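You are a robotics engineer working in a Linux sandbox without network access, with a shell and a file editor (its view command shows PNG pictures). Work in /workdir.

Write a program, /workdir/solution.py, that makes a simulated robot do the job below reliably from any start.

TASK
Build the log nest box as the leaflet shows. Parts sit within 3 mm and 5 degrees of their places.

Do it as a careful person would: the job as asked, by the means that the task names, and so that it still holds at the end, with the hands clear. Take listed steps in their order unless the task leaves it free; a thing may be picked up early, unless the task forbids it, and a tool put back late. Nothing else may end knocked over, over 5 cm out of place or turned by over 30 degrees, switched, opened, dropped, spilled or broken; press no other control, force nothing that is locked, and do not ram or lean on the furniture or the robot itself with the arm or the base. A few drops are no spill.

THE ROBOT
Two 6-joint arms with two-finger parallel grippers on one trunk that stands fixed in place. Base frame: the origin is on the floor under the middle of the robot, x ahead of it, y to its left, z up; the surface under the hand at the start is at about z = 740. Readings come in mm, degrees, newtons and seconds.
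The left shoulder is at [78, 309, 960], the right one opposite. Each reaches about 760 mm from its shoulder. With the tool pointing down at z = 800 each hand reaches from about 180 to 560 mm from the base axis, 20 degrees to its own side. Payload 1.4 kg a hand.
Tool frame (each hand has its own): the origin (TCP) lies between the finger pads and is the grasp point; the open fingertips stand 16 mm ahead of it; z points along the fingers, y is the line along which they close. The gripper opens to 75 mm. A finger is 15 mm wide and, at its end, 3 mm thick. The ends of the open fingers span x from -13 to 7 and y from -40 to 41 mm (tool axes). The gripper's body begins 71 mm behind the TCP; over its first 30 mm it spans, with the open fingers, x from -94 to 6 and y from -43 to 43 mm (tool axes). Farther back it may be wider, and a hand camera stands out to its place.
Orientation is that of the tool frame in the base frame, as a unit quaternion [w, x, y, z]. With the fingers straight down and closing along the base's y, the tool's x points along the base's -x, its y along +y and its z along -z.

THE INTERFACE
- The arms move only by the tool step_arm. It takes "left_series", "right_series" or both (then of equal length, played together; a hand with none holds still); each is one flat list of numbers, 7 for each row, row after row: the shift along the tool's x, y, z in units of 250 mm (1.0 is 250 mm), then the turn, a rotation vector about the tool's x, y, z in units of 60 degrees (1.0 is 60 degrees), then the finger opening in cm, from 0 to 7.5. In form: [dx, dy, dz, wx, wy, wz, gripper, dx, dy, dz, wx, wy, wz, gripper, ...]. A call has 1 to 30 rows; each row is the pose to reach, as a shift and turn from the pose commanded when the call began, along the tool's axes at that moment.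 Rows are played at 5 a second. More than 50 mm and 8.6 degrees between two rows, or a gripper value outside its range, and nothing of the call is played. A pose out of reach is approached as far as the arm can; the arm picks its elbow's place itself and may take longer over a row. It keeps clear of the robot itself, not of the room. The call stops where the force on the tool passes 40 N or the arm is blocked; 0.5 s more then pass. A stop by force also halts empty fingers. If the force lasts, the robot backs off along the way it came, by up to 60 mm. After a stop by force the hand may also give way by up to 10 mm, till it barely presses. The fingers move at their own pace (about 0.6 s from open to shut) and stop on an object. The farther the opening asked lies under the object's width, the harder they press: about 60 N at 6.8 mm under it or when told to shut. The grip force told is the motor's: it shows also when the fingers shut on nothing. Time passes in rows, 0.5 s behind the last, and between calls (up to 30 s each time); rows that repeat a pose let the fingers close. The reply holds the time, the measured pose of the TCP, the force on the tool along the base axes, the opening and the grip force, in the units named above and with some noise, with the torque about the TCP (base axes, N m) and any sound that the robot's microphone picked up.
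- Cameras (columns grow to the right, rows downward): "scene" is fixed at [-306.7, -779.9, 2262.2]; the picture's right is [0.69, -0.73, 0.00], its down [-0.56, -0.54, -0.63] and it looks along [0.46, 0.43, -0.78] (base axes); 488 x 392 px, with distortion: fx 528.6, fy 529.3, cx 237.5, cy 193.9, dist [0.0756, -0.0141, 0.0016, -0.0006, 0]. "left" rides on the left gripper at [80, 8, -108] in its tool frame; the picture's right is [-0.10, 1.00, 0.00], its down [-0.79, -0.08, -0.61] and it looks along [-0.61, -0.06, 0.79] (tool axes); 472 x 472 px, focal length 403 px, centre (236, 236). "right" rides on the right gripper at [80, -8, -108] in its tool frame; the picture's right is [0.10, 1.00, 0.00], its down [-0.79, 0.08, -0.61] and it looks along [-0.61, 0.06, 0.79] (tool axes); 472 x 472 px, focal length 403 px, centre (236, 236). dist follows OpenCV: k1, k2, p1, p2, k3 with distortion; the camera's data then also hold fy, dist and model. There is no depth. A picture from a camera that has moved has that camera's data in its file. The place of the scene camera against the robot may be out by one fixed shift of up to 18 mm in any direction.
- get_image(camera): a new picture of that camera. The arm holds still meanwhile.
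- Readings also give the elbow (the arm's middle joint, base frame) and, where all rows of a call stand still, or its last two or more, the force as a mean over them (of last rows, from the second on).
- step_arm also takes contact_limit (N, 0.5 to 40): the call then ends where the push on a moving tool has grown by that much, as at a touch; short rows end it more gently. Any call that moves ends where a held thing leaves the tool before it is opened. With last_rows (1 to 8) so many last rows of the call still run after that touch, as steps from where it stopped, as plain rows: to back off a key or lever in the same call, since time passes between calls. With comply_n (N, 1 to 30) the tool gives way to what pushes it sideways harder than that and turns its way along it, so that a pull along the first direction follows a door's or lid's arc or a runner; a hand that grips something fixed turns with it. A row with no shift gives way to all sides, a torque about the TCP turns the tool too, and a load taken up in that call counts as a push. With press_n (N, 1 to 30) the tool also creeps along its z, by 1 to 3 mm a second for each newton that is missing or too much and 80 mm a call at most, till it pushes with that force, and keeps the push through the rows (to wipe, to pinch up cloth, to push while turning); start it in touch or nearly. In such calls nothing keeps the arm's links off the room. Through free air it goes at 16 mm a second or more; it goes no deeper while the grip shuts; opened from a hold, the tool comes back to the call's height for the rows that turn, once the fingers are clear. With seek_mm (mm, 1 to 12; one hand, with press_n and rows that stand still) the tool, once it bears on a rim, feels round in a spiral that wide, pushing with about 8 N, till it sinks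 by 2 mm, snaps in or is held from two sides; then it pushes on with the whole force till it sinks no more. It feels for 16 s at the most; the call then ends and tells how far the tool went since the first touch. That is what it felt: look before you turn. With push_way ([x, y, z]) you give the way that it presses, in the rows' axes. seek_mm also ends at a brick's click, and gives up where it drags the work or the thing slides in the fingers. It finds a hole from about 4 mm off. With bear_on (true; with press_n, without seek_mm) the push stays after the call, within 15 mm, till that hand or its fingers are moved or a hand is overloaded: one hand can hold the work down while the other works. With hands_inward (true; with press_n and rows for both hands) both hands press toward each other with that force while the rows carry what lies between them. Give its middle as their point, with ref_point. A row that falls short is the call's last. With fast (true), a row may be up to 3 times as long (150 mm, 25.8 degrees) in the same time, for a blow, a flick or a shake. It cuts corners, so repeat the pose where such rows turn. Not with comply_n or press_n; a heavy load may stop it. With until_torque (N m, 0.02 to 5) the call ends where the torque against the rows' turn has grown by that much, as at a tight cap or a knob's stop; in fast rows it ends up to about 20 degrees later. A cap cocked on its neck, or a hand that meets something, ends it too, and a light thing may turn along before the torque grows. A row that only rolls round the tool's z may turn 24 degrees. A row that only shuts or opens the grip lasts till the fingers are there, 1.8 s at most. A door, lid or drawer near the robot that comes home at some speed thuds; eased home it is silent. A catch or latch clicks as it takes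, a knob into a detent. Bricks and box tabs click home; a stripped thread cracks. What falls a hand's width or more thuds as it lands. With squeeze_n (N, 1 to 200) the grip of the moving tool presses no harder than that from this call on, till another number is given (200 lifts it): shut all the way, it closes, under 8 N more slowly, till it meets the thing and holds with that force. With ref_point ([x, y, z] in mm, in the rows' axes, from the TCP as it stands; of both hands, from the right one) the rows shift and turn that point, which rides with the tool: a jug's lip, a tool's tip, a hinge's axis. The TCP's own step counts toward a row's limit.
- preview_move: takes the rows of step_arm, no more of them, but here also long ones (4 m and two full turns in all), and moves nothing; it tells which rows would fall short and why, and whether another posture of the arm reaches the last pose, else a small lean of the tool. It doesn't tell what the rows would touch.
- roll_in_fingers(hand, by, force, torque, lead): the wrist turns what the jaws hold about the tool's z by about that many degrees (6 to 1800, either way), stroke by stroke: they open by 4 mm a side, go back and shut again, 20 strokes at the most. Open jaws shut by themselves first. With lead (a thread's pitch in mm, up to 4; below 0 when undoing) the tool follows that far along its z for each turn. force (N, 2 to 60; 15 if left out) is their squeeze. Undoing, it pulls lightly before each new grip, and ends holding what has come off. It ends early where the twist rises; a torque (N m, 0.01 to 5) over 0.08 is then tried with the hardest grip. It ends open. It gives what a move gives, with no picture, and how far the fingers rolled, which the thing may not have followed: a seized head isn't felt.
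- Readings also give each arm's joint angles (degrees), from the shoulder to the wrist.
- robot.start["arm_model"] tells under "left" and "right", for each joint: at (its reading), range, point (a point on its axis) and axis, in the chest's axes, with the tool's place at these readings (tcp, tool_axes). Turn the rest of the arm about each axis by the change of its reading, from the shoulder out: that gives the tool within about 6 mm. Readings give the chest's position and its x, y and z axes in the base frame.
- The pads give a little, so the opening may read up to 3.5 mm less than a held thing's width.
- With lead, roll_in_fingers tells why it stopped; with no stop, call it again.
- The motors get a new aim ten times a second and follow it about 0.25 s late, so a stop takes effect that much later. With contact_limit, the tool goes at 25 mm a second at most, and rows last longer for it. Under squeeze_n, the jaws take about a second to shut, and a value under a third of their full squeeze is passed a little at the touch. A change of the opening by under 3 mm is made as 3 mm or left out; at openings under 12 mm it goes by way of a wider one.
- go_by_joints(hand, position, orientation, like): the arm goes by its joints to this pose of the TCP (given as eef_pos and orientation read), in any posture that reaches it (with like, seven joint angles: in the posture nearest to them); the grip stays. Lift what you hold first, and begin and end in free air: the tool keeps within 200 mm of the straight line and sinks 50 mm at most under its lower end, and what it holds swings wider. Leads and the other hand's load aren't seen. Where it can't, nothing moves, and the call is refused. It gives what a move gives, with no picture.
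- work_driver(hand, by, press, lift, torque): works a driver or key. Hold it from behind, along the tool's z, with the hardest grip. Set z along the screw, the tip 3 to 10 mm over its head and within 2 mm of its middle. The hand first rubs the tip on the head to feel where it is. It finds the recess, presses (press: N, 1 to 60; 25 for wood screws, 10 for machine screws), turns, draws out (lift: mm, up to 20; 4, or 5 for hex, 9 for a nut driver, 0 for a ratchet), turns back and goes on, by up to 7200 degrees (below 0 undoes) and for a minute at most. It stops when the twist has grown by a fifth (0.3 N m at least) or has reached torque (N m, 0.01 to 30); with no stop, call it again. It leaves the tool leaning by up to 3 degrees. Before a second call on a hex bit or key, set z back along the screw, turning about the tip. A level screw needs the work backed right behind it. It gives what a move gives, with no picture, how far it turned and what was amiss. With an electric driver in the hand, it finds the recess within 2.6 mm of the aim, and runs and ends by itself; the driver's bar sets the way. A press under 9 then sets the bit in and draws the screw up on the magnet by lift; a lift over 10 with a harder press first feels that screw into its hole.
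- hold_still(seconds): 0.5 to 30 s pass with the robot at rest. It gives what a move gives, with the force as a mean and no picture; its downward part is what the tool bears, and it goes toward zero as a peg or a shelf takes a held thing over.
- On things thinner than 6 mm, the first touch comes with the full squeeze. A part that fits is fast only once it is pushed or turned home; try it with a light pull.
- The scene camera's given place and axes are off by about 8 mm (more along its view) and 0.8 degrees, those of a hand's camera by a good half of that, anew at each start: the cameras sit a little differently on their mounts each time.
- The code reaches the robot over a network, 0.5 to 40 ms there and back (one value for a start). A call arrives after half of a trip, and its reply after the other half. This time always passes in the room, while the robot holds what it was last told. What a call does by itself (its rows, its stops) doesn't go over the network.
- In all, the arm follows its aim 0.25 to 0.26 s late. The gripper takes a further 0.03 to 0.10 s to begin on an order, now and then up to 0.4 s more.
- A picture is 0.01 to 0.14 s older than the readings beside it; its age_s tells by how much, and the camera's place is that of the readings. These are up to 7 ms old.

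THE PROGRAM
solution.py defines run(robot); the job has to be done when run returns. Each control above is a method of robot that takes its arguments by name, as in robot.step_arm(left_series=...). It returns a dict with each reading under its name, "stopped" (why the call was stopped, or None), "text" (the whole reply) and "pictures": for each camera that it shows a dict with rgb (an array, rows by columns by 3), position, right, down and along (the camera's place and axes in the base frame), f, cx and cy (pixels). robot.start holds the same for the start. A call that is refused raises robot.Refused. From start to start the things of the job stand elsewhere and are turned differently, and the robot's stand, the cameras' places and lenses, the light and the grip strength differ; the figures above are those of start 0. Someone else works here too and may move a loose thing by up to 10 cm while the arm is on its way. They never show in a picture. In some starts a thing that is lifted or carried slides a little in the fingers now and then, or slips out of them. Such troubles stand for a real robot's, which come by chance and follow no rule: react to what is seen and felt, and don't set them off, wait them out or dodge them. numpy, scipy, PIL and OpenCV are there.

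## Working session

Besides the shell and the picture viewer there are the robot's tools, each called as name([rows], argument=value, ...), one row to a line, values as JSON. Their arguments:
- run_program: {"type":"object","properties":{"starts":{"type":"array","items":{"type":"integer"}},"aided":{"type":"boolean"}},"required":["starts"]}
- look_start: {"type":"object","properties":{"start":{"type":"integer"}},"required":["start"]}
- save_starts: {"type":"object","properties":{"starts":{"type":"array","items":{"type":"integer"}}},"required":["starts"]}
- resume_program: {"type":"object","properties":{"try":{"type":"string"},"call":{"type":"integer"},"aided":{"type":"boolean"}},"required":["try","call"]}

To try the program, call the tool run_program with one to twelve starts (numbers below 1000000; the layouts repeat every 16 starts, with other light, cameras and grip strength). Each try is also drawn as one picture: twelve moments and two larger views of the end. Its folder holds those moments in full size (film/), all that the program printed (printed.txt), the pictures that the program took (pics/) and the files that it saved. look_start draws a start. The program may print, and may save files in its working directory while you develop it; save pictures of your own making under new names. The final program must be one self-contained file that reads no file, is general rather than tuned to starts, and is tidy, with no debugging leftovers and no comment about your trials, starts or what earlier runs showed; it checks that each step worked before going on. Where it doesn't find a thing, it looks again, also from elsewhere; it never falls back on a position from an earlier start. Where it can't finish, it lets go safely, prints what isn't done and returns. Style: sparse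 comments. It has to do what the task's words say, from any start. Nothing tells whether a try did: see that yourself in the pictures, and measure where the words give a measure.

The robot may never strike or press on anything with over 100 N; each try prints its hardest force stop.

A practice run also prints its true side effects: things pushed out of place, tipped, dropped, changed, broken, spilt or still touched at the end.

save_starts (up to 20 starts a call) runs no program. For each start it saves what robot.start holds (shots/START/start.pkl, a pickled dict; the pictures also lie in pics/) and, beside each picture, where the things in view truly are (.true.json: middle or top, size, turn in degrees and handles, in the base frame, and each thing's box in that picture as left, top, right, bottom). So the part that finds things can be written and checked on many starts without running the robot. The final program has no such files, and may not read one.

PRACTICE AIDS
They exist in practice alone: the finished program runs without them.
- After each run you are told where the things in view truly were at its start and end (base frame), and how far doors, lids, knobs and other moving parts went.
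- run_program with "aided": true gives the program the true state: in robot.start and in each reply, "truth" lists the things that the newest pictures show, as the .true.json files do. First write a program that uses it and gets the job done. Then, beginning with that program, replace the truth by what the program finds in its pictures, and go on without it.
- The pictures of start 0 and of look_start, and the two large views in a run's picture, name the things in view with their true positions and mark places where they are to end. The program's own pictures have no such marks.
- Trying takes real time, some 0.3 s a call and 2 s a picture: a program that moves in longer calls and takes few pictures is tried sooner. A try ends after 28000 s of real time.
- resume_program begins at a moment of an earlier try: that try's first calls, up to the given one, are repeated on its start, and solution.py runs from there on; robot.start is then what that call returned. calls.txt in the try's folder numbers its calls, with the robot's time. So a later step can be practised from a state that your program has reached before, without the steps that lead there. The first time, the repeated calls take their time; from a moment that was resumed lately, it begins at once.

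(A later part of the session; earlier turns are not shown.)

```bash
cd /workdir && cat src/d_hand.py src/e_plan.py
```

```text
# ---------------------------------------------------------------- arms

FRICTION = np.array([0.25, 0.8, 0.45, 0.35, 0.3, 0.4])


def lattice(xs, ys, zs, step=17):
    """Points on the surface of a box."""
    points = box(*(np.linspace(a, b, int((b - a) / step) + 2) for a, b in (xs, ys, zs)))
    return points[((points == points.min(0)) | (points == points.max(0))).any(1)]


FINGER_POINTS = np.array([(x, y, z) for z, back, thick in ((16, -6, 3), (6, -13, 4.5), (-4, -22, 6), (-14, -31, 8),
                                                           (-28, -43, 14), (-43, -56, 20), (-60, -68, 25))
                          for x in np.linspace(back, 6.5, 2 - back // 20) for y in (0, thick)])
BODY_PIECES = (lattice((-94, 10), (-46, 46), (-101, -66)), lattice((-85, 5), (-42, 42), (-190, -120), 35),
               lattice((70, 108), (-26, 26), (-136, -98)))
BODY_POINTS = np.vstack(BODY_PIECES)
HAND_SHAPES = [Shape([(OTHER, points)]) for points in (FINGER_POINTS, FINGER_POINTS * [1, -1, 1], *BODY_PIECES)]


def hand_points(opening):
    finger = FINGER_POINTS + [0, opening / 2, 0]
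    return np.vstack([finger, finger * [1, -1, 1], BODY_POINTS])


HAND_CORNERS = Shape([(OTHER, hand_points(75))]).corners


def hand_bodies(tool, opening):
    """A gripper as (shape, pose) bodies."""
    return [(shape, tool @ shift(y=s * opening / 2)) for shape, s in zip(HAND_SHAPES, (1, -1, 0, 0, 0))]


def between(a, b, step=12):
    """Poses along the straight way from a to b, without a."""
    twist = to_twist(inv(a) @ b)
    n = int(max(norm(twist[:3]) / step, norm(twist[3:]) * 3 / step)) + 1
    return [a @ from_twist(twist * (i + 1) / n) for i in range(n)]


def polar(side, bearing, radius, height, pitch=0):
    return pose(None, axis_of(side) * [1, 1, 0]) @ turn("z", bearing * side) @ shift(radius, 0, height) @ turn("y", -pitch) @ DOWN


class Stopped(Exception):
    """A move did not run to its end."""


class Hand:
    """An arm with its gripper and camera. Poses given to it are true poses, not read ones."""

    def __init__(self, robot, name, world):
        self.robot, self.name, self.side, self.world = robot, name, SIDE[name], world
        self.camera, self.held, self.view, self.other = Camera(self.side), None, None, None
        self.aim, self.grip, self.sag, self.joints = None, 75.0, np.array([0, 0.15, 0.12, 0, 0, 0]), None
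        self.adrift = True
        self.home = inverse(self.side, polar(self.side, 22, 215, 1000))
        self.read(robot.start)

    def read(self, reply):
        self.reading = pose(Rotation.from_quat(np.roll(reply[self.name + "_orientation"], -1)).as_matrix(),
                            reply[self.name + "_eef_pos"])
        self.opening, joints = reply[self.name + "_gripper_width"], inverse(self.side, self.reading)
        if np.isnan(joints).any():
            joints = np.delete(reply[self.name + "_joint angles"], 2)
        if self.joints is not None:
            self.world.travelled(self.side, np.abs(joints - self.joints).sum())
        self.joints = joints
        self.aim = joints if self.aim is None else self.aim
        self.lag = np.clip((self.aim + self.sag - joints) / FRICTION, -1, 1)

    def error(self, q, lag):
        return from_twist(error_terms(self.side, q, lag) @ self.world.errors[self.side])

    @property
    def pose(self):
        return self.reading @ self.error(self.joints, self.lag)

    @property
    def parked(self):
        return np.abs(self.joints - self.home).max() < 5

    def pose_at(self, q):
        return forward(self.side, q) @ self.error(q, np.zeros(6))

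    def solve(self, tool, near=None):
        """Joint readings that put the tool truly at a pose; NaN where there are none."""
        q = inverse(self.side, tool) if near is None else near
        if np.isnan(q).any():
            q = inverse(self.side, shift(*(axis_of(self.side) - tool[:3, 3]) * 0.05) @ tool)
        for _ in range(2):
            if not np.isnan(q).any():
                q = inverse(self.side, tool @ inv(self.error(q, np.zeros(6))))
        return q

    def jump(self, q):
        """An absolute move, after which the commanded pose is known exactly."""
        q = np.clip(q, JOINT_MIN - 1.5, JOINT_MAX + 1.5)
        m = forward(self.side, q)
        reply = self.robot.go_by_joints(hand=self.name, position=m[:3, 3].tolist(), like=np.insert(q, 2, 0).tolist(),
                                        orientation=np.roll(Rotation.from_matrix(m[:3, :3]).as_quat(), 1).tolist())
        self.aim, self.adrift = q, bool(reply["stopped"])
        self.read(reply)

    def play(self, path, grip=None, pace=1.0, **options):
        """Run through joint commands, adding rows where the steps are too long."""
        self.grip = self.grip if grip is None else grip
        rows, last = [], self.aim
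        for q in np.clip(np.reshape(path, (-1, 6)), JOINT_MIN - 2, JOINT_MAX + 2):
            for n in itertools.count(1):
                steps = [last + (q - last) * i / n for i in range(n + 1)]
                poses = [forward(self.side, s) for s in steps]
                moves = [to_twist(inv(a) @ b) for a, b in zip(poses, poses[1:])]
                if all(norm(t[:3]) < 48 * pace and norm(t[3:]) < 8.3 * pace for t in moves):
                    break
            rows, last = rows + steps[1:], q
        for i in range(0, len(rows), 30):
            back, chunk = inv(forward(self.side, self.aim)), rows[i:i + 30]
            series = [[*to_twist(back @ forward(self.side, q)) / np.repeat([250, 60], 3), self.grip / 10] for q in chunk]
            reply = self.robot.step_arm(**{self.name + "_series": np.ravel(series).tolist()}, **options)
            amiss = reply["stopped"] or "out of reach" in reply["text"]
            self.aim, self.adrift = chunk[-1], self.adrift or bool(amiss)
            self.read(reply)
            note('SHORT', reply["text"][reply["text"].find("out of reach"):][:160]) if amiss else 0  #D
            if reply["stopped"] or amiss and np.abs(self.joints - self.aim).max() > 1.5:
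                self.aim = self.joints
            if reply["stopped"]:
                raise Stopped(reply["stopped"])

    def dither(self, q, size=2.1, rows=7):
        """A fading shiver that leaves each joint in the middle of its friction band."""
        swings = np.linspace(size, 1.0, rows) * (-1) ** np.arange(rows)
        return [q - self.sag + FRICTION * [1, 1, -1, 1, 1, 1] * s for s in swings] + [q - self.sag]

    def settle(self, path, grip=None, pace=1.0):
        self.play([q - self.sag for q in path] + self.dither(path[-1]), grip, pace)
        miss = self.joints - path[-1]
        if np.abs(miss).max() < 2 and not self.adrift:
            self.sag = self.sag + miss - 0.75 * np.clip(miss, -0.3, 0.3)

    def line(self, goal, step=12, start=None):
        """Joint path of a straight move, as far as it is within reach."""
        path, q = [], self.joints
        for m in between(self.pose if start is None else start, goal, step):
            q = self.solve(m, q)
            if joint_room(q) < -3:
                break
            path.append(q)
        return path

    def leading(self, path, least=0.12):
        """Commands that lead a slow path by the joints' friction."""
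        steps = np.diff([self.joints, *path], axis=0)
        return list(path - self.sag + FRICTION * np.clip(steps / least, -1, 1)) if path else []

    def glide(self, goal, step=12, grip=None):
        self.play(self.leading(self.line(goal, step)), grip)

    def fingers(self, grip, **options):
        self.play([self.aim], grip, **options)

    def snap(self):
        return self.robot.get_image(camera=self.name)["pictures"][self.name]

    def look(self, picture=None):
        self.view = View(picture or self.snap(), self.camera, self.opening)
        if not self.other.parked:
            self.view.hidden |= self.other.covers(self.view, self.pose @ self.camera.mount)
        self.world.observe(self, self.view)
        self.view.maps = {}

    def covers(self, view, eye):
        """The pixels of another camera's picture that this gripper and wrist cover."""
        return grow(view.outline([(shape, inv(eye) @ m) for shape, m in hand_bodies(self.pose, self.opening)]), 5)


# ---------------------------------------------------------------- planning

class Seat:
    """Where a part belongs, in the floor's frame, and the seats that carry it."""

    def __init__(self, name, kind, local, below=(), holed=None):
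        self.name, self.kind, self.local, self.below, self.holed = name, kind, local, below, holed
        self.part, self.attempts, self.misses = None, 0, 0


def make_seats(front):
    """The leaflet's steps. front is the sign of the floor's y at the entrance."""
    seats, lengthwise = [], turn("z", 90)
    for k in range(4):
        below = seats[-2:]
        seats += [Seat(f"long log {2 * k + i + 1}", "long", shift(s * SHORT_NOTCH, 0, 16 + 27.8 * k) @ lengthwise, below)
                  for i, s in enumerate((1, -1))]
        kind, below = "short" if k < 3 else "gable", seats[-2:]
        seats += [Seat(f"short log {2 * k + i + 1}" if k < 3 else ("plain gable", "holed gable")[i], kind,
                       shift(0, s * LONG_NOTCH, 29.9 + 27.8 * k), below, s == front if k == 3 else None)
                  for i, s in enumerate((-front, front))]
    return seats + [Seat("ridge log", "ridge", shift(z=157.9) @ lengthwise, seats[-2:]),
                    Seat("roof", "roof", shift(z=127.2) @ lengthwise, seats[-2:])]


class Grasps:
    """Ways to take a kind of part, upright or rolled over: tool poses in the part's frame, cheapest first."""

    # heights of the fingertips and of the part's top there, its width, the opening, offsets along the part, most tilt
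    # of a pinch; tilted more, the shut fingers hook over its far edge
    SIZES = {("long", 0): (4, 24, 18, 36, (-14, -28, -42), 46), ("long", 90): (3, 14, 28, 44, (-14, -34, 28, -80), 15),
             ("short", 0): (4, 24, 18, 36, (-12, -24, -32), 46), ("short", 90): (3, 14, 28, 44, (-14, -32, 26, -70), 15),
             ("gable", 0): (29, 63, 18, 40, (-20, -30, -50, 50), 46), ("gable", 90): (3, 18, 64.3, 75, (-12, 6), 0),
             ("ridge", 0): (2.5, 14, 14, 33, (-14, -28, -40), 34), ("ridge", 90): (2.5, 11, 17.6, 35, (-14, -36, 30, -80), 15),
             ("ridge", 180): (2.5, 14, 14, 33, (-14, -36, 30, -80), 34),
             ("roof", 0): (66, 85, 14, 32, (-6, -18, -45, -80), 15), ("floor", 0): (18.5, 30, 18, 40, (0, -16, -32), 28)}

    def __init__(self, kind, roll):
        tips, top, self.width, opening, offsets, most = self.SIZES[kind, roll]
        rows = []

        def lowest(m, gap):
            return apply(m, box((-6.2, 6.2), (-gap / 2 - 3, gap / 2 + 3), (16.2,)))[:, 2].min()

        def tool(pitch, tilt):
            lean, far, steep = turn("x", tilt) @ turn("y", -pitch) @ DOWN, np.sign(tilt), abs(tilt)
            if tilt == 0:
                return shift(z=tips - lowest(lean, opening)) @ lean, opening
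            if steep > most:
                hook = shift(0, far * self.width / 2, top) @ lean @ shift(0, far * 14, 8)
                return shift(z=max(0, tips + 1 - lowest(hook, 0))) @ hook, 0
            sink, shy = (0.55, 0.25) if kind == "gable" else (0.125, -0.125)  # a gable must meet the upper finger first
            low, aside = tips - 1 - steep * sink, self.width / 2 + 6 + steep * shy
            gap = (aside + self.width / 2) * np.cos(steep * RAD) + (top - max(low, 0) - 3) * np.sin(steep * RAD) + 8
            near_tip = apply(lean, np.array([0, -far * gap / 2, 16]))
            return shift(0, -far * aside - near_tip[1], low - lowest(lean, gap)) @ lean, gap

        for pitch, tilt in itertools.product((-10, 0, 8, 15, 21, 27, 33, 39, 45),
                                             (0, *np.outer((8, 15, *range(22, 65, 6)), (1, -1)).ravel())):
            (leaning, gap), level = tool(pitch, tilt), tool(pitch, 0)[0]
            for lane, facing, offset in itertools.product((-LONG_NOTCH, LONG_NOTCH) if kind == "floor" else (0,), (0, 180), offsets):
                cost = abs(pitch - 17) / 14 + 2 * (pitch > 40) + abs(offsets[0] - offset) / 22 + abs(tilt) / 3 + 3 * (tilt != 0)
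                lower = 18 * (kind == "gable" and abs(offset) > 40)
                place = inv(resting(kind, roll)) @ shift(0, lane, -lower) @ turn("z", facing) @ shift(offset)
                lifts = gap > 0 and (kind != "roof" or (offset > -20 and tilt == 0))
                if tilt == 0 or not lower:
                    rows.append((cost + lower / 4, place @ leaning, place @ level, gap, tilt, lifts))
                if tilt == 0 and kind in ("long", "short", "ridge"):
                    rows.append((cost + 3, place @ level, place @ level, self.width + 8, 0, lifts))
        rows.sort(key=lambda r: r[0])
        self.cost, self.tool, self.carrying, self.opening, self.tilt, self.lifts = map(np.array, zip(*rows))
        self.level = self.lifts & (self.tilt == 0)


GRASPS = {key: Grasps(*key) for key in Grasps.SIZES}
HALF_TURN = turn("z", 180)
TWINS = {"long": resting("long", 180), "short": resting("short", 180), "gable": HALF_TURN, "ridge": HALF_TURN}
HOVER = {"long": 36, "short": 36, "gable": 36, "ridge": 43, "roof": 40}
BACK_OFF = {"long": 52, "short": 52, "gable": 58, "ridge": 45, "roof": 45, "floor": 50}


class Plan:
    """One hand takes one part with one grasp and brings it to a goal pose."""

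    def __init__(self, hand, part, grasps, index):
        self.hand, self.part, self.cost, self.goal = hand, part, grasps.cost[index], None
        self.tool, self.opening, self.tilt = grasps.tool[index], grasps.opening[index], grasps.tilt[index]
        self.carrying, self.width = grasps.carrying[index], grasps.width


def clearance(points, bodies):
    """Least distance from points to (shape, pose) bodies, up to 60 mm."""
    points, least = points.reshape(-1, 3), 60.0
    for shape, m in bodies:
        near = points[norm(points - apply(m, shape.centre)) < norm(shape.size) / 2 + 60]
        if len(near):
            least = min(least, shape.distance(apply(inv(m), near)).min())
    return least


def clear_of_trunk(side, tools):
    """Whether the wrist and the camera keep off the plate that carries the arms."""
    wrist, camera = (tools[..., :3, :] @ [x, 0, z, 1] for x, z in ((-44, -100), (90, -115)))
    return ((wrist[..., 0] > np.interp(wrist[..., 2], (890, 950, 1000), (244, 230, 150))) & (tools[..., 1, 3] * side > -170) &
            (camera[..., 0] > np.interp(camera[..., 2], (875, 900), (186, 90))) &
            ((norm((camera - axis_of(side))[..., :2]) > 128) | (camera[..., 2] > 1030)))


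class Planner:
    def __init__(self, world, hands):
        self.world, self.hands = world, hands
        self.daring = 0  # grows while parts lie too close together for any grasp

    def obstacles(self, *ignored):
        return [(p.shape, p.pose) for p in self.world.parts if p not in ignored and not isinstance(p.parent, Hand)]

    @staticmethod
    def reaches(hand, tools, room):
        """Which of many nearby tool poses a hand reaches, allowing for its error about there."""
        raw = inverse(hand.side, tools)
        fine = joint_room(raw) > -12
        sample = raw[fine.argmax()] if fine.any() else hand.joints
        tools = forward(hand.side, sample) @ inv(hand.pose_at(sample)) @ tools
        return (joint_room(inverse(hand.side, tools)) > room - 4) & clear_of_trunk(hand.side, tools)

    def can_work(self, hand, tool, away, opening, bodies, room, daring=0):
        """Whether a hand can come to a pose from a pose farther away without touching anything."""
        ends = np.array([hand.solve(tool), hand.solve(away)])
        if (joint_room(ends) < [room, 2]).any() or not all(clear_of_trunk(hand.side, forward(hand.side, q)) for q in ends):
            return False
        points, elbow, wrist = swept([away, *between(away, tool, 18)], hand_points(opening)), *chain(hand.side, ends[0])[2:4]
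        body = points[:, -len(BODY_POINTS):]
        return (clearance(points, bodies) > 2.5 + 7 * abs(tool[2, 1]) - daring and clearance(body, bodies) > 9 and
                clearance(np.linspace(elbow[:3, 3], wrist[:3, 3], 9), bodies) > 55 and
                body[..., 2].min() > TABLE + 10 and self.world.clear_of_leaflet(body, 0).all())

    def takes(self, hand, part, bodies=None, at=None, allowed=True):
        """Plans for taking a part, cheapest first."""
        grasps, built = part.grasps, isinstance(part.parent, Part) and at is None
        for other, tool in part.shunned if at is None else ():
            allowed = allowed & ((other is not hand) | (np.abs(grasps.tool - tool)[:, :3] * [1, 1, 1, 0.01] > 0.13).any((1, 2)))
        at = part.pose if at is None else at
        bodies = self.obstacles(part) if bodies is None else bodies
        if built:
            bodies = [b for b in bodies if norm(apply(inv(b[1]), part.middle)[:2]) > 12]
        options = np.flatnonzero(self.reaches(hand, at @ grasps.tool, 5) & allowed)
        for i in np.r_[options[:40], options[40::max(1, len(options) // 40)]]:
            tool = at @ grasps.tool[i]
            away = shift(z=BACK_OFF[part.kind]) @ tool if built else tool @ shift(z=-BACK_OFF[part.kind])
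            if self.can_work(hand, tool, away, grasps.opening[i], bodies, 5, self.daring):
                yield Plan(hand, part, grasps, i)

    def can_seat(self, hand, kind, tool, bodies, room):
        return self.can_work(hand, tool, shift(z=HOVER[kind]) @ tool, GRASPS[kind, 0].width + 12, bodies, room)

    def seating_grasps(self, hand, kind, goal, bodies, room):
        """The grasps with which a hand can put a part at a goal pose, either way round."""
        grasps = GRASPS[kind, 0]
        fine = np.zeros(len(grasps.cost), bool)
        for end in (goal, goal @ HALF_TURN):
            for i in np.flatnonzero(grasps.level & self.reaches(hand, end @ grasps.tool, room) & (grasps.cost < 4))[:16]:
                fine[i] |= self.can_seat(hand, kind, end @ grasps.tool[i], bodies, room)
        return fine

    def transfer(self, part, goal, bodies):
        """The cheapest plan that brings a part straight to a goal pose, or to that pose turned half round."""
        best, grasps = None, part.grasps
        for hand, end in itertools.product(self.hands, (goal, goal @ HALF_TURN)):
            allowed = grasps.level & self.reaches(hand, end @ grasps.tool, 6)
            for plan in self.takes(hand, part, allowed=allowed) if allowed.any() else ():
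                if self.can_seat(hand, part.kind, end @ plan.tool, bodies, 6):
                    plan.goal, plan.cost = end, plan.cost + abs(hand.solve(end @ plan.tool)[5]) / 90
                    best = plan if best is None or plan.cost < best.cost else best
                    break
        return best

    def meeting(self, giver, part, hold, margin):
        """How a fallen part, held with the tool at a pose in its frame, can pass to the other hand a quarter turn round.

        Gives that hand's plan, whose goal is the pose where they meet, and the half turn that the part is counted with.
        """
        taker, grasps, bodies = giver.other, GRASPS[part.kind, part.roll - 90], self.obstacles(part)
        angles = RNG.uniform((-180, -60, -35), (180, 60, 35), (6000, 3))
        tools = poses_of(Rotation.from_euler("ZXY", angles, degrees=True), RNG.uniform((300, -190, 880), (540, 190, 1010), (6000, 3))) @ DOWN
        room = joint_room(inverse(giver.side, tools))
        fine = (room > 12) & clear_of_trunk(giver.side, tools) & (np.abs(angles[:, 1]) > 25)
        tools, room, options = tools[fine], room[fine], []
        crowding = sum(np.exp(-norm(tools[:, :2, 3] - m[:2, 3]) / 120) * 6 for shape, m in bodies if shape is SHAPES["floor"])
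        for twin, i in itertools.product((np.eye(4), TWINS[part.kind]), np.flatnonzero(grasps.level & (grasps.opening > grasps.width + 10))):
            others = tools @ (inv(hold) @ twin @ grasps.tool[i])
            least = np.minimum(room, joint_room(inverse(taker.side, others))) if len(tools) else room
            apart = ((tools - others) @ [-44, 0, -166, 1])[:, 1] * giver.side
            cost = np.where((least > 12) & (apart > 130) & clear_of_trunk(taker.side, others), crowding - np.minimum(least, 30) / 4, np.inf)
            options += [(cost[k] + grasps.cost[i], k, i, twin) for k in np.argsort(cost)[:2] if cost[k] < np.inf]
        for _, k, i, twin in sorted(options, key=lambda option: option[0]):
            at, plan = tools[k] @ inv(hold), Plan(taker, part, grasps, i)
            plan.tool = twin @ plan.tool
            other, back = at @ plan.tool, shift(z=-BACK_OFF[part.kind])
            if all(clearance(swept([a, *between(a, a @ back, 18)], hand_points(opening)), hand_bodies(b, width)) > margin for a, opening, b, width in (
                    (other, plan.opening, tools[k], part.grasps.width), (tools[k], part.grasps.width + 14, other, plan.width))):
                if (clearance(apply(at, part.shape.skin), bodies) > 30 and self.can_work(taker, other, other @ back, plan.opening, bodies, 8)
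                        and self.can_work(giver, tools[k], tools[k] @ back, 75, bodies, 8)):
                    plan.goal = at
                    return plan, twin

    def giving_grasps(self, hand, part):
        """The grasps of a fallen part from which a hand can pass it on."""
        grasps, fine = part.grasps, np.zeros(len(part.grasps.cost), bool)
        for i in np.flatnonzero(grasps.level & (grasps.cost < 3)):
            fine[i] = self.meeting(hand, part, grasps.tool[i], 10) is not None
        return fine

    def room_round(self, part, poses, keep_out=()):
        """Distance from a part, at each of some poses on the table, to the nearest other thing or edge."""
        world, size = self.world, np.abs(part.rest[:3, :3]) @ part.shape.size
        room = depth_in((world.inland > 0) & (opened(world.foreign > 0, 2, 2) == 0) & ~world.footprints([*self.obstacles(part), *keep_out]))
        lanes = (0,) if size[1] < 30 else np.linspace(-1, 1, 5) * (size[1] / 2 - 9)
        points = apply(inv(part.rest), box(np.linspace(-1, 1, 7) * (size[0] / 2 - 6), lanes, (0,)))
        return room[world.cell_of(swept(poses, points))].min(1)

    def spots(self, part, keep_out=()):
        """Free places on the table for a part, as poses, and the room round each."""
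        xy = self.world.cells[(self.world.inland > 25) & (self.world.cells[..., 0] < 650)]
        poses = np.tile([on_table(0, 0, yaw) @ part.rest for yaw in range(0, 360, 15)], (len(xy), 1, 1))
        poses[:, :2, 3] += np.repeat(xy, 24, 0)
        room = self.room_round(part, poses, keep_out)
        return poses[room > 21], room[room > 21]

    def parking(self, part, holds, wish, keep_out):
        """The best (cost, pose) on the table for a part, for each (hand, tool pose in the part's frame) that holds it."""
        (spots, room), bodies = self.spots(part, keep_out), self.obstacles(part)
        promising = wish.promising(spots) if wish else np.ones(len(spots), bool)
        for hand, tool in holds:
            q, radius = inverse(hand.side, spots @ tool), norm(spots[:, :2, 3] - axis_of(hand.side)[:2])
            cost = (norm(spots[:, :3, 3] - part.middle) / 400 + np.abs(radius - 370) / 150 + 2 * np.exp((21 - room) / 14) +
                    np.abs(q[:, 5]) / 70 + RNG.random(len(q)) * 0.3)
            order = np.flatnonzero((joint_room(q) > 8) & promising & clear_of_trunk(hand.side, spots @ tool))
            order = order[np.argsort(cost[order])][np.unique(np.geomspace(1, len(order), 40).astype(int)) - 1] if len(order) else []
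            yield next(((cost[k], spots[k]) for k in order if self.can_work(
                hand, spots[k] @ tool, spots[k] @ tool @ shift(z=-55), min(part.grasps.width + 18, 75), bodies, 5)
                and (wish is None or wish.holds(spots[k]))), None)

    def place_for(self, hand, wish, keep_out):
        """A place for the held part, and its pose against that place when let go: level if possible, else on one end."""
        part = hand.held
        for angle, terms in itertools.product((0, 5, -5, 14, -14, 28, -28), ((wish, keep_out), (None, keep_out), (None, ()))):
            m = turn("y", angle) @ part.rest
            lean = inv(part.rest) @ shift(z=-apply(m, part.shape.corners)[:, 2].min()) @ m
            found = next(self.parking(part, [(hand, lean @ inv(part.local))], *terms))
            if found:
                return found[1], lean
        return None, None

    def route(self, hand, goal):
        """A joint path to a goal that keeps the hand, and what it holds, clear of everything."""
        points = hand_points(max(hand.opening, hand.grip))[::2]
        if hand.held:
            points = np.vstack([points, apply(hand.held.local, hand.held.shape.skin)])
        bodies, best = self.obstacles(), None
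        if not hand.other.parked:
            bodies += hand_bodies(hand.other.pose, hand.other.opening) + [(p.shape, p.pose) for p in [hand.other.held] if p]
        errors = [hand.error(q, np.zeros(6)) for q in (hand.joints, goal)]

        def room_at(poses):
            cloud = swept(poses, points)
            return min(clearance(cloud, bodies), cloud[..., 2].min() - TABLE + 4)

        wanted = min(18, room_at([hand.pose]) - 2, room_at([hand.pose_at(goal)]) - 2)
        for height, swing in [(h, None) for h in (0, 815, 850, 885, 920, 955, 985, 1010)] + list(itertools.product((1035, 1070), (None, 0, 1))):
            up, down = [hand.joints, *self.raised(hand, hand.joints, height)], [goal, *self.raised(hand, goal, height)]
            ends = up[-1], down[-1]
            stops = up + ([] if swing is None else [np.r_[ends[swing][0], ends[1 - swing][1:]]]) + down[::-1]
            qs = np.vstack([np.linspace(a, b, int(np.abs(a - b).max() / 2.5) + 2) for a, b in zip(stops, stops[1:])])
            share = np.abs(qs - qs[0]).sum(1) / (np.abs(qs - qs[0]).sum(1) + np.abs(qs - goal).sum(1) + 1e-9)
            room = room_at([forward(hand.side, q) @ errors[int(s > 0.5)] for q, s in zip(qs, share)])
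            if best is None or room > best[0] + 1:
                best = (room, stops[1:])
            if room >= wanted:
                break
        note('route', hand.name, 'h', height, 'room %.0f wanted %.0f' % (best[0], wanted)) if best[0] < wanted else 0  #D
        return best[1]

    @staticmethod
    def raised(hand, q, height):
        """Joint stops that lift the tool to a height, drawing it in where the reach demands."""
        tool, stops = hand.pose_at(q), []
        while tool[2, 3] < height - 3:
            rise, inward = min(35, height - tool[2, 3]), (axis_of(hand.side) - tool[:3, 3])[:2]
            for draw, lean in itertools.product((0, 12, 25, 45), (0, 8, -8)):
                higher = shift(*inward / norm(inward) * draw, rise) @ tool @ turn("y", lean)
                q = hand.solve(higher)
                if joint_room(q) > 0:
                    break
            else:
                break
            tool = higher
            stops.append(q)
        return stops


class Wish:
    """That a part should lie where a hand can take it, past some bodies, with one of the grasps marked for that hand."""

    def __init__(self, planner, part, grasps, bodies):
        self.planner, self.part, self.grasps, self.bodies = planner, part, grasps, bodies

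    def promising(self, spots):
        fine = np.zeros(len(spots), bool)
        for hand, allowed in self.grasps.items():
            for tool in self.part.grasps.tool[allowed][:4]:
                fine |= joint_room(inverse(hand.side, spots @ tool)) > 10
        return fine

    def holds(self, at):
        return any(next(self.planner.takes(hand, self.part, self.bodies, at, allowed), None) for hand, allowed in self.grasps.items())
```

```bash
cd /workdir && cat src/a_geom.py
```

```text
"""Builds the log nest box with two arms, guided by the hand cameras.

Lengths are in mm and angles in degrees. Poses are 4 x 4 matrices.
"""
import itertools

import cv2
import numpy as np
from scipy.spatial import ConvexHull
from scipy.spatial.transform import Rotation

cv2.setNumThreads(1)
RNG = np.random.default_rng(0)
RAD = np.pi / 180
TABLE = 740.0
SIDE = {"left": 1, "right": -1}


# ---------------------------------------------------------------- poses

def pose(rotation=None, position=(0, 0, 0)):
    m = np.eye(4)
    m[:3, 3] = position
    if rotation is not None:
        m[:3, :3] = rotation
    return m


def shift(x=0.0, y=0.0, z=0.0):
    return pose(None, (x, y, z))


def turn(axis, angle):
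    i, j = {"x": (1, 2), "y": (2, 0), "z": (0, 1)}[axis]
    m = np.eye(4)
    m[i, i] = m[j, j] = np.cos(angle * RAD)
    m[j, i] = np.sin(angle * RAD)
    m[i, j] = -m[j, i]
    return m


def inv(m):
    return pose(m[:3, :3].T, -m[:3, :3].T @ m[:3, 3])


def apply(m, points):
    return points @ m[:3, :3].T + m[:3, 3]


def from_twist(t):
    return pose(cv2.Rodrigues(np.asarray(t[3:], float) * RAD)[0], t[:3])


def to_twist(m):
    return np.r_[m[:3, 3], Rotation.from_matrix(m[:3, :3]).as_rotvec() / RAD]


def adjoint(m):
    """Carries a twist in the frame m over to the frame that m is given in."""
    r = m[:3, :3]
    return np.block([[r, np.cross(m[:3, 3], r.T).T * RAD], [np.zeros((3, 3)), r]])


def on_table(x, y, yaw):
    return shift(x, y, TABLE) @ turn("z", yaw)


def poses_of(rotations, positions):
    poses = np.tile(np.eye(4), (len(positions), 1, 1))
    poses[:, :3, :3], poses[:, :3, 3] = rotations.as_matrix(), positions
    return poses


def swept(poses, points):
    poses = np.array(poses)
    return points @ poses[:, :3, :3].transpose(0, 2, 1) + poses[:, None, :3, 3]


def heading(m):
    return np.arctan2(m[1, 0], m[0, 0]) / RAD


def wrap(angle, period=360):
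    return (angle + period / 2) % period - period / 2


def norm(v):
    return np.linalg.norm(v, axis=-1)


def square_root(covariance):
    values, vectors = np.linalg.eigh(covariance)
    return vectors * np.sqrt(np.maximum(values, 0))


# ---------------------------------------------------------------- arm kinematics

DOWN = np.diag([-1.0, 1, -1, 1])
FOREARM, FOREARM_BEND = np.hypot(245, 60), np.arctan2(60, 245) / RAD
JOINT_MIN = np.array([-100, -40, 26, -84, 15, -113.0])
JOINT_MAX = np.array([68, 112, 160, 85, 165, 113.0])


def axis_of(side):
    return np.array([60.0, 300 * side, 960])


def chain(side, q):
    """Frames of the six joints and of the tool."""
    j1 = pose(None, axis_of(side)) @ turn("z", -q[0] * side)
    j2 = j1 @ shift(20) @ turn("y", q[1])
    j3 = j2 @ shift(z=264) @ turn("y", q[2] - 90)
    j4 = j3 @ shift(245, 0, 60) @ turn("y", q[3] - 90)
    j5 = j4 @ shift(z=-74) @ turn("x", (q[4] - 90) * side)
    j6 = j5 @ turn("z", q[5] * side)
    return j1, j2, j3, j4, j5, j6, j6 @ DOWN @ shift(44, 0, 166.3)


def forward(side, q):
    return chain(side, q)[6]


def jacobian(side, q):
    """Twist of the tool, in its own axes, per degree of each joint."""
    *joints, tool = chain(side, q)
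    axes = np.array([j[:3, k] * s for j, k, s in zip(joints, (2, 1, 1, 1, 0, 2), (-side, 1, 1, 1, side, side))])
    levers = tool[:3, 3] - np.array([j[:3, 3] for j in joints])
    return np.hstack([np.cross(axes, levers) * RAD @ tool[:3, :3], axes @ tool[:3, :3]]).T


def inverse(side, tool):
    """Joint angles for one tool pose or a stack of them; NaN where out of reach."""
    w = tool[..., :3, 3] - 44 * tool[..., :3, 0] - 166.3 * tool[..., :3, 2] - axis_of(side)
    swing = np.arctan2(w[..., 1], w[..., 0])
    c, s, r = np.cos(swing)[..., None], np.sin(swing)[..., None], tool[..., :3, :3] * [-1, 1, -1]
    out, across = c * r[..., 0, :] + s * r[..., 1, :], c * r[..., 1, :] - s * r[..., 0, :]
    pitch = np.arctan2(out[..., 2], r[..., 2, 2])
    x, z = np.hypot(w[..., 0], w[..., 1]) - 20 + 74 * np.sin(pitch), w[..., 2] + 74 * np.cos(pitch)
    cosine = (x * x + z * z - 264 ** 2 - FOREARM ** 2) / (2 * 264 * FOREARM)
    bend = np.where(np.abs(cosine) < 1, np.arccos(np.clip(cosine, -1, 1)), np.nan)
    q2 = (np.arctan2(x, z) - np.arctan2(FOREARM * np.sin(bend), 264 + FOREARM * cosine)) / RAD
    q3 = bend / RAD + FOREARM_BEND
    return np.stack([-swing * side / RAD, q2, q3, 180 + pitch / RAD - q2 - q3,
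                     90 - np.arcsin(np.clip(across[..., 2], -1, 1)) * side / RAD,
                     np.arctan2(across[..., 0], across[..., 1]) * side / RAD], -1)


def joint_room(q):
    """Degrees left to the nearest joint limit; negative where out of reach."""
    return np.nan_to_num(np.minimum(q - JOINT_MIN, JOINT_MAX - q).min(-1), nan=-99)


# ---------------------------------------------------------------- shapes of the parts

BLUE, WOOD, BROWN, RED, GREEN, OTHER = range(6)
LONG_NOTCH, SHORT_NOTCH, NOTCH_WIDTH = 62.0, 52.0, 19.2


def planes_of(hull):
    return hull.equations[np.unique(hull.equations.round(4) + 0.0, axis=0, return_index=True)[1]]


class Shape:
    """A part as coloured convex pieces: x along it, z up from its underside."""

    def __init__(self, pieces):
        self.pieces, edges = [], []
        for colour, corners in pieces:
            hull = ConvexHull(corners)
            self.pieces.append((colour, corners, planes_of(hull)))
            normal = hull.equations[:, :3]
            for f, neighbours in enumerate(hull.neighbors):
                for k, g in enumerate(neighbours):
                    if g > f and normal[f] @ normal[g] < 0.97:
                        edges.append([*corners[np.delete(hull.simplices[f], k)], normal[f], normal[g]])
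        self.edges = np.array(edges)
        hull = ConvexHull(np.vstack([corners for _, corners in pieces]))
        self.corners, self.hull = hull.points[hull.vertices], planes_of(hull)
        self.size = np.ptp(self.corners, axis=0)
        self.centre = (self.corners.min(0) + self.corners.max(0)) / 2
        length = norm(self.edges[:, 1] - self.edges[:, 0])
        picks = self.edges[RNG.choice(len(length), 150, p=length / length.sum())]
        along = RNG.random((150, 1))
        skin, outward = picks[:, 0] * along + picks[:, 1] * (1 - along), picks[:, 2] + picks[:, 3]
        outward /= norm(outward)[:, None]
        self.skin = np.vstack([self.corners, skin])
        self.inner = (skin - 3 * outward)[:70]
        depth = [(self.inner @ planes[:, :3].T + planes[:, 3]).max(1) for _, _, planes in self.pieces]
        self.inner_colour = np.array([colour for colour, _ in pieces])[np.argmin(depth, 0)]
        outer = skin + 5 * outward
        self.outer = np.maximum(outer[self.distance(outer) > 2.5][:50], [-999, -999, 0])

    def distance(self, points):
        return (points @ self.hull[:, :3].T + self.hull[:, 3]).max(-1)


def box(xs, ys, zs):
    return np.array(list(itertools.product(xs, ys, zs)), float)


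def bar(start, end, width=18.0, height=28.0):
    """A piece of a log: eight-sided, with bevelled ends."""
    rim = np.array([(width / 2, height / 2 - 4), (width / 2 - 4, height / 2)])
    rings = [(x, rim) for x in (start + 1.05, end - 1.05)] + [(x, rim * (1 - 2 / np.array([width, height]))) for x in (start, end)]
    return np.array([(x, s * y, height / 2 + t * z) for x, ring in rings for y, z in ring for s in (-1, 1) for t in (-1, 1)])


def both_ends(*pieces):
    return [piece * [s, 1, 1] for piece in pieces for s in (-1, 1)]


def log_pieces(length, notch):
    a, b = notch - NOTCH_WIDTH / 2, notch + NOTCH_WIDTH / 2
    return [bar(-a, a)] + both_ends(bar(b, length / 2), box((a - 1.05, b + 1.05), (-9, 9), (7.3, 20.7)))


def make_shapes():
    a, b = SHORT_NOTCH - NOTCH_WIDTH / 2, SHORT_NOTCH + NOTCH_WIDTH / 2
    shoulder = np.array([(x, y, z) for x, z in ((8.7, 7), (75, 7), (75, 17.6), (8.7, 64.3)) for y in (-9, 9)], float)
    gable = [box((-a, a), (-9, 9), (0, 7)), box((-8.7, 8.7), (-9, 9), (7, 51.2))]
    gable += both_ends(shoulder, box((b + 0.6, 75), (-9, 9), (0, 7)))
    ridge = [bar(-52.4, 52.4, 14, 17.6)] + both_ends(bar(71.6, 87.5, 14, 17.6), box((52, 72), (-7, 7), (7.4, 17.6)))
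    plate = np.vstack([box((-84.9, 84.9), (-94.6, 94.6), (1, 14.9)), box((-83.9, 83.9), (-93.6, 93.6), (0, 15.9))])
    sills = [np.maximum(p - [0, 0, 14], [-999, -999, 0]) + [0, s * LONG_NOTCH, 16]
             for p in log_pieces(150, SHORT_NOTCH) for s in (-1, 1)]
    slope = np.array([(x, y, z) for y, z in ((0, 57.6), (82, 0), (82, 8.7), (0, 65.9)) for x in (-100, 100)], float)
    return {
        "long": Shape([(WOOD, p) for p in log_pieces(175, LONG_NOTCH)]),
        "short": Shape([(WOOD, p) for p in log_pieces(150, SHORT_NOTCH)]),
        "gable": Shape([(WOOD, p) for p in gable]),
        "ridge": Shape([(RED, p) for p in ridge]),
        "floor": Shape([(BROWN, plate)] + [(WOOD, p) for p in sills]),
        "roof": Shape([(RED, box((-100, 100), (-6.9, 6.9), (59.4, 84.8))), (GREEN, slope), (GREEN, slope * [1, -1, 1])]),
    }


SHAPES = make_shapes()
KIT = {"floor": 1, "long": 8, "short": 6, "gable": 2, "ridge": 1, "roof": 1}
ROLLS = {"floor": (0,), "long": (0, 90), "short": (0, 90), "gable": (0, 90), "ridge": (0, 90, 180), "roof": (0,)}


def resting(kind, roll):
    """Pose of a part at the origin of the table: upright, or rolled over by 90 or 180 degrees."""
    size = SHAPES[kind].size
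    return shift(z=size[1 if roll == 90 else 2] / 2) @ turn("x", roll) @ shift(z=-size[2] / 2)
```

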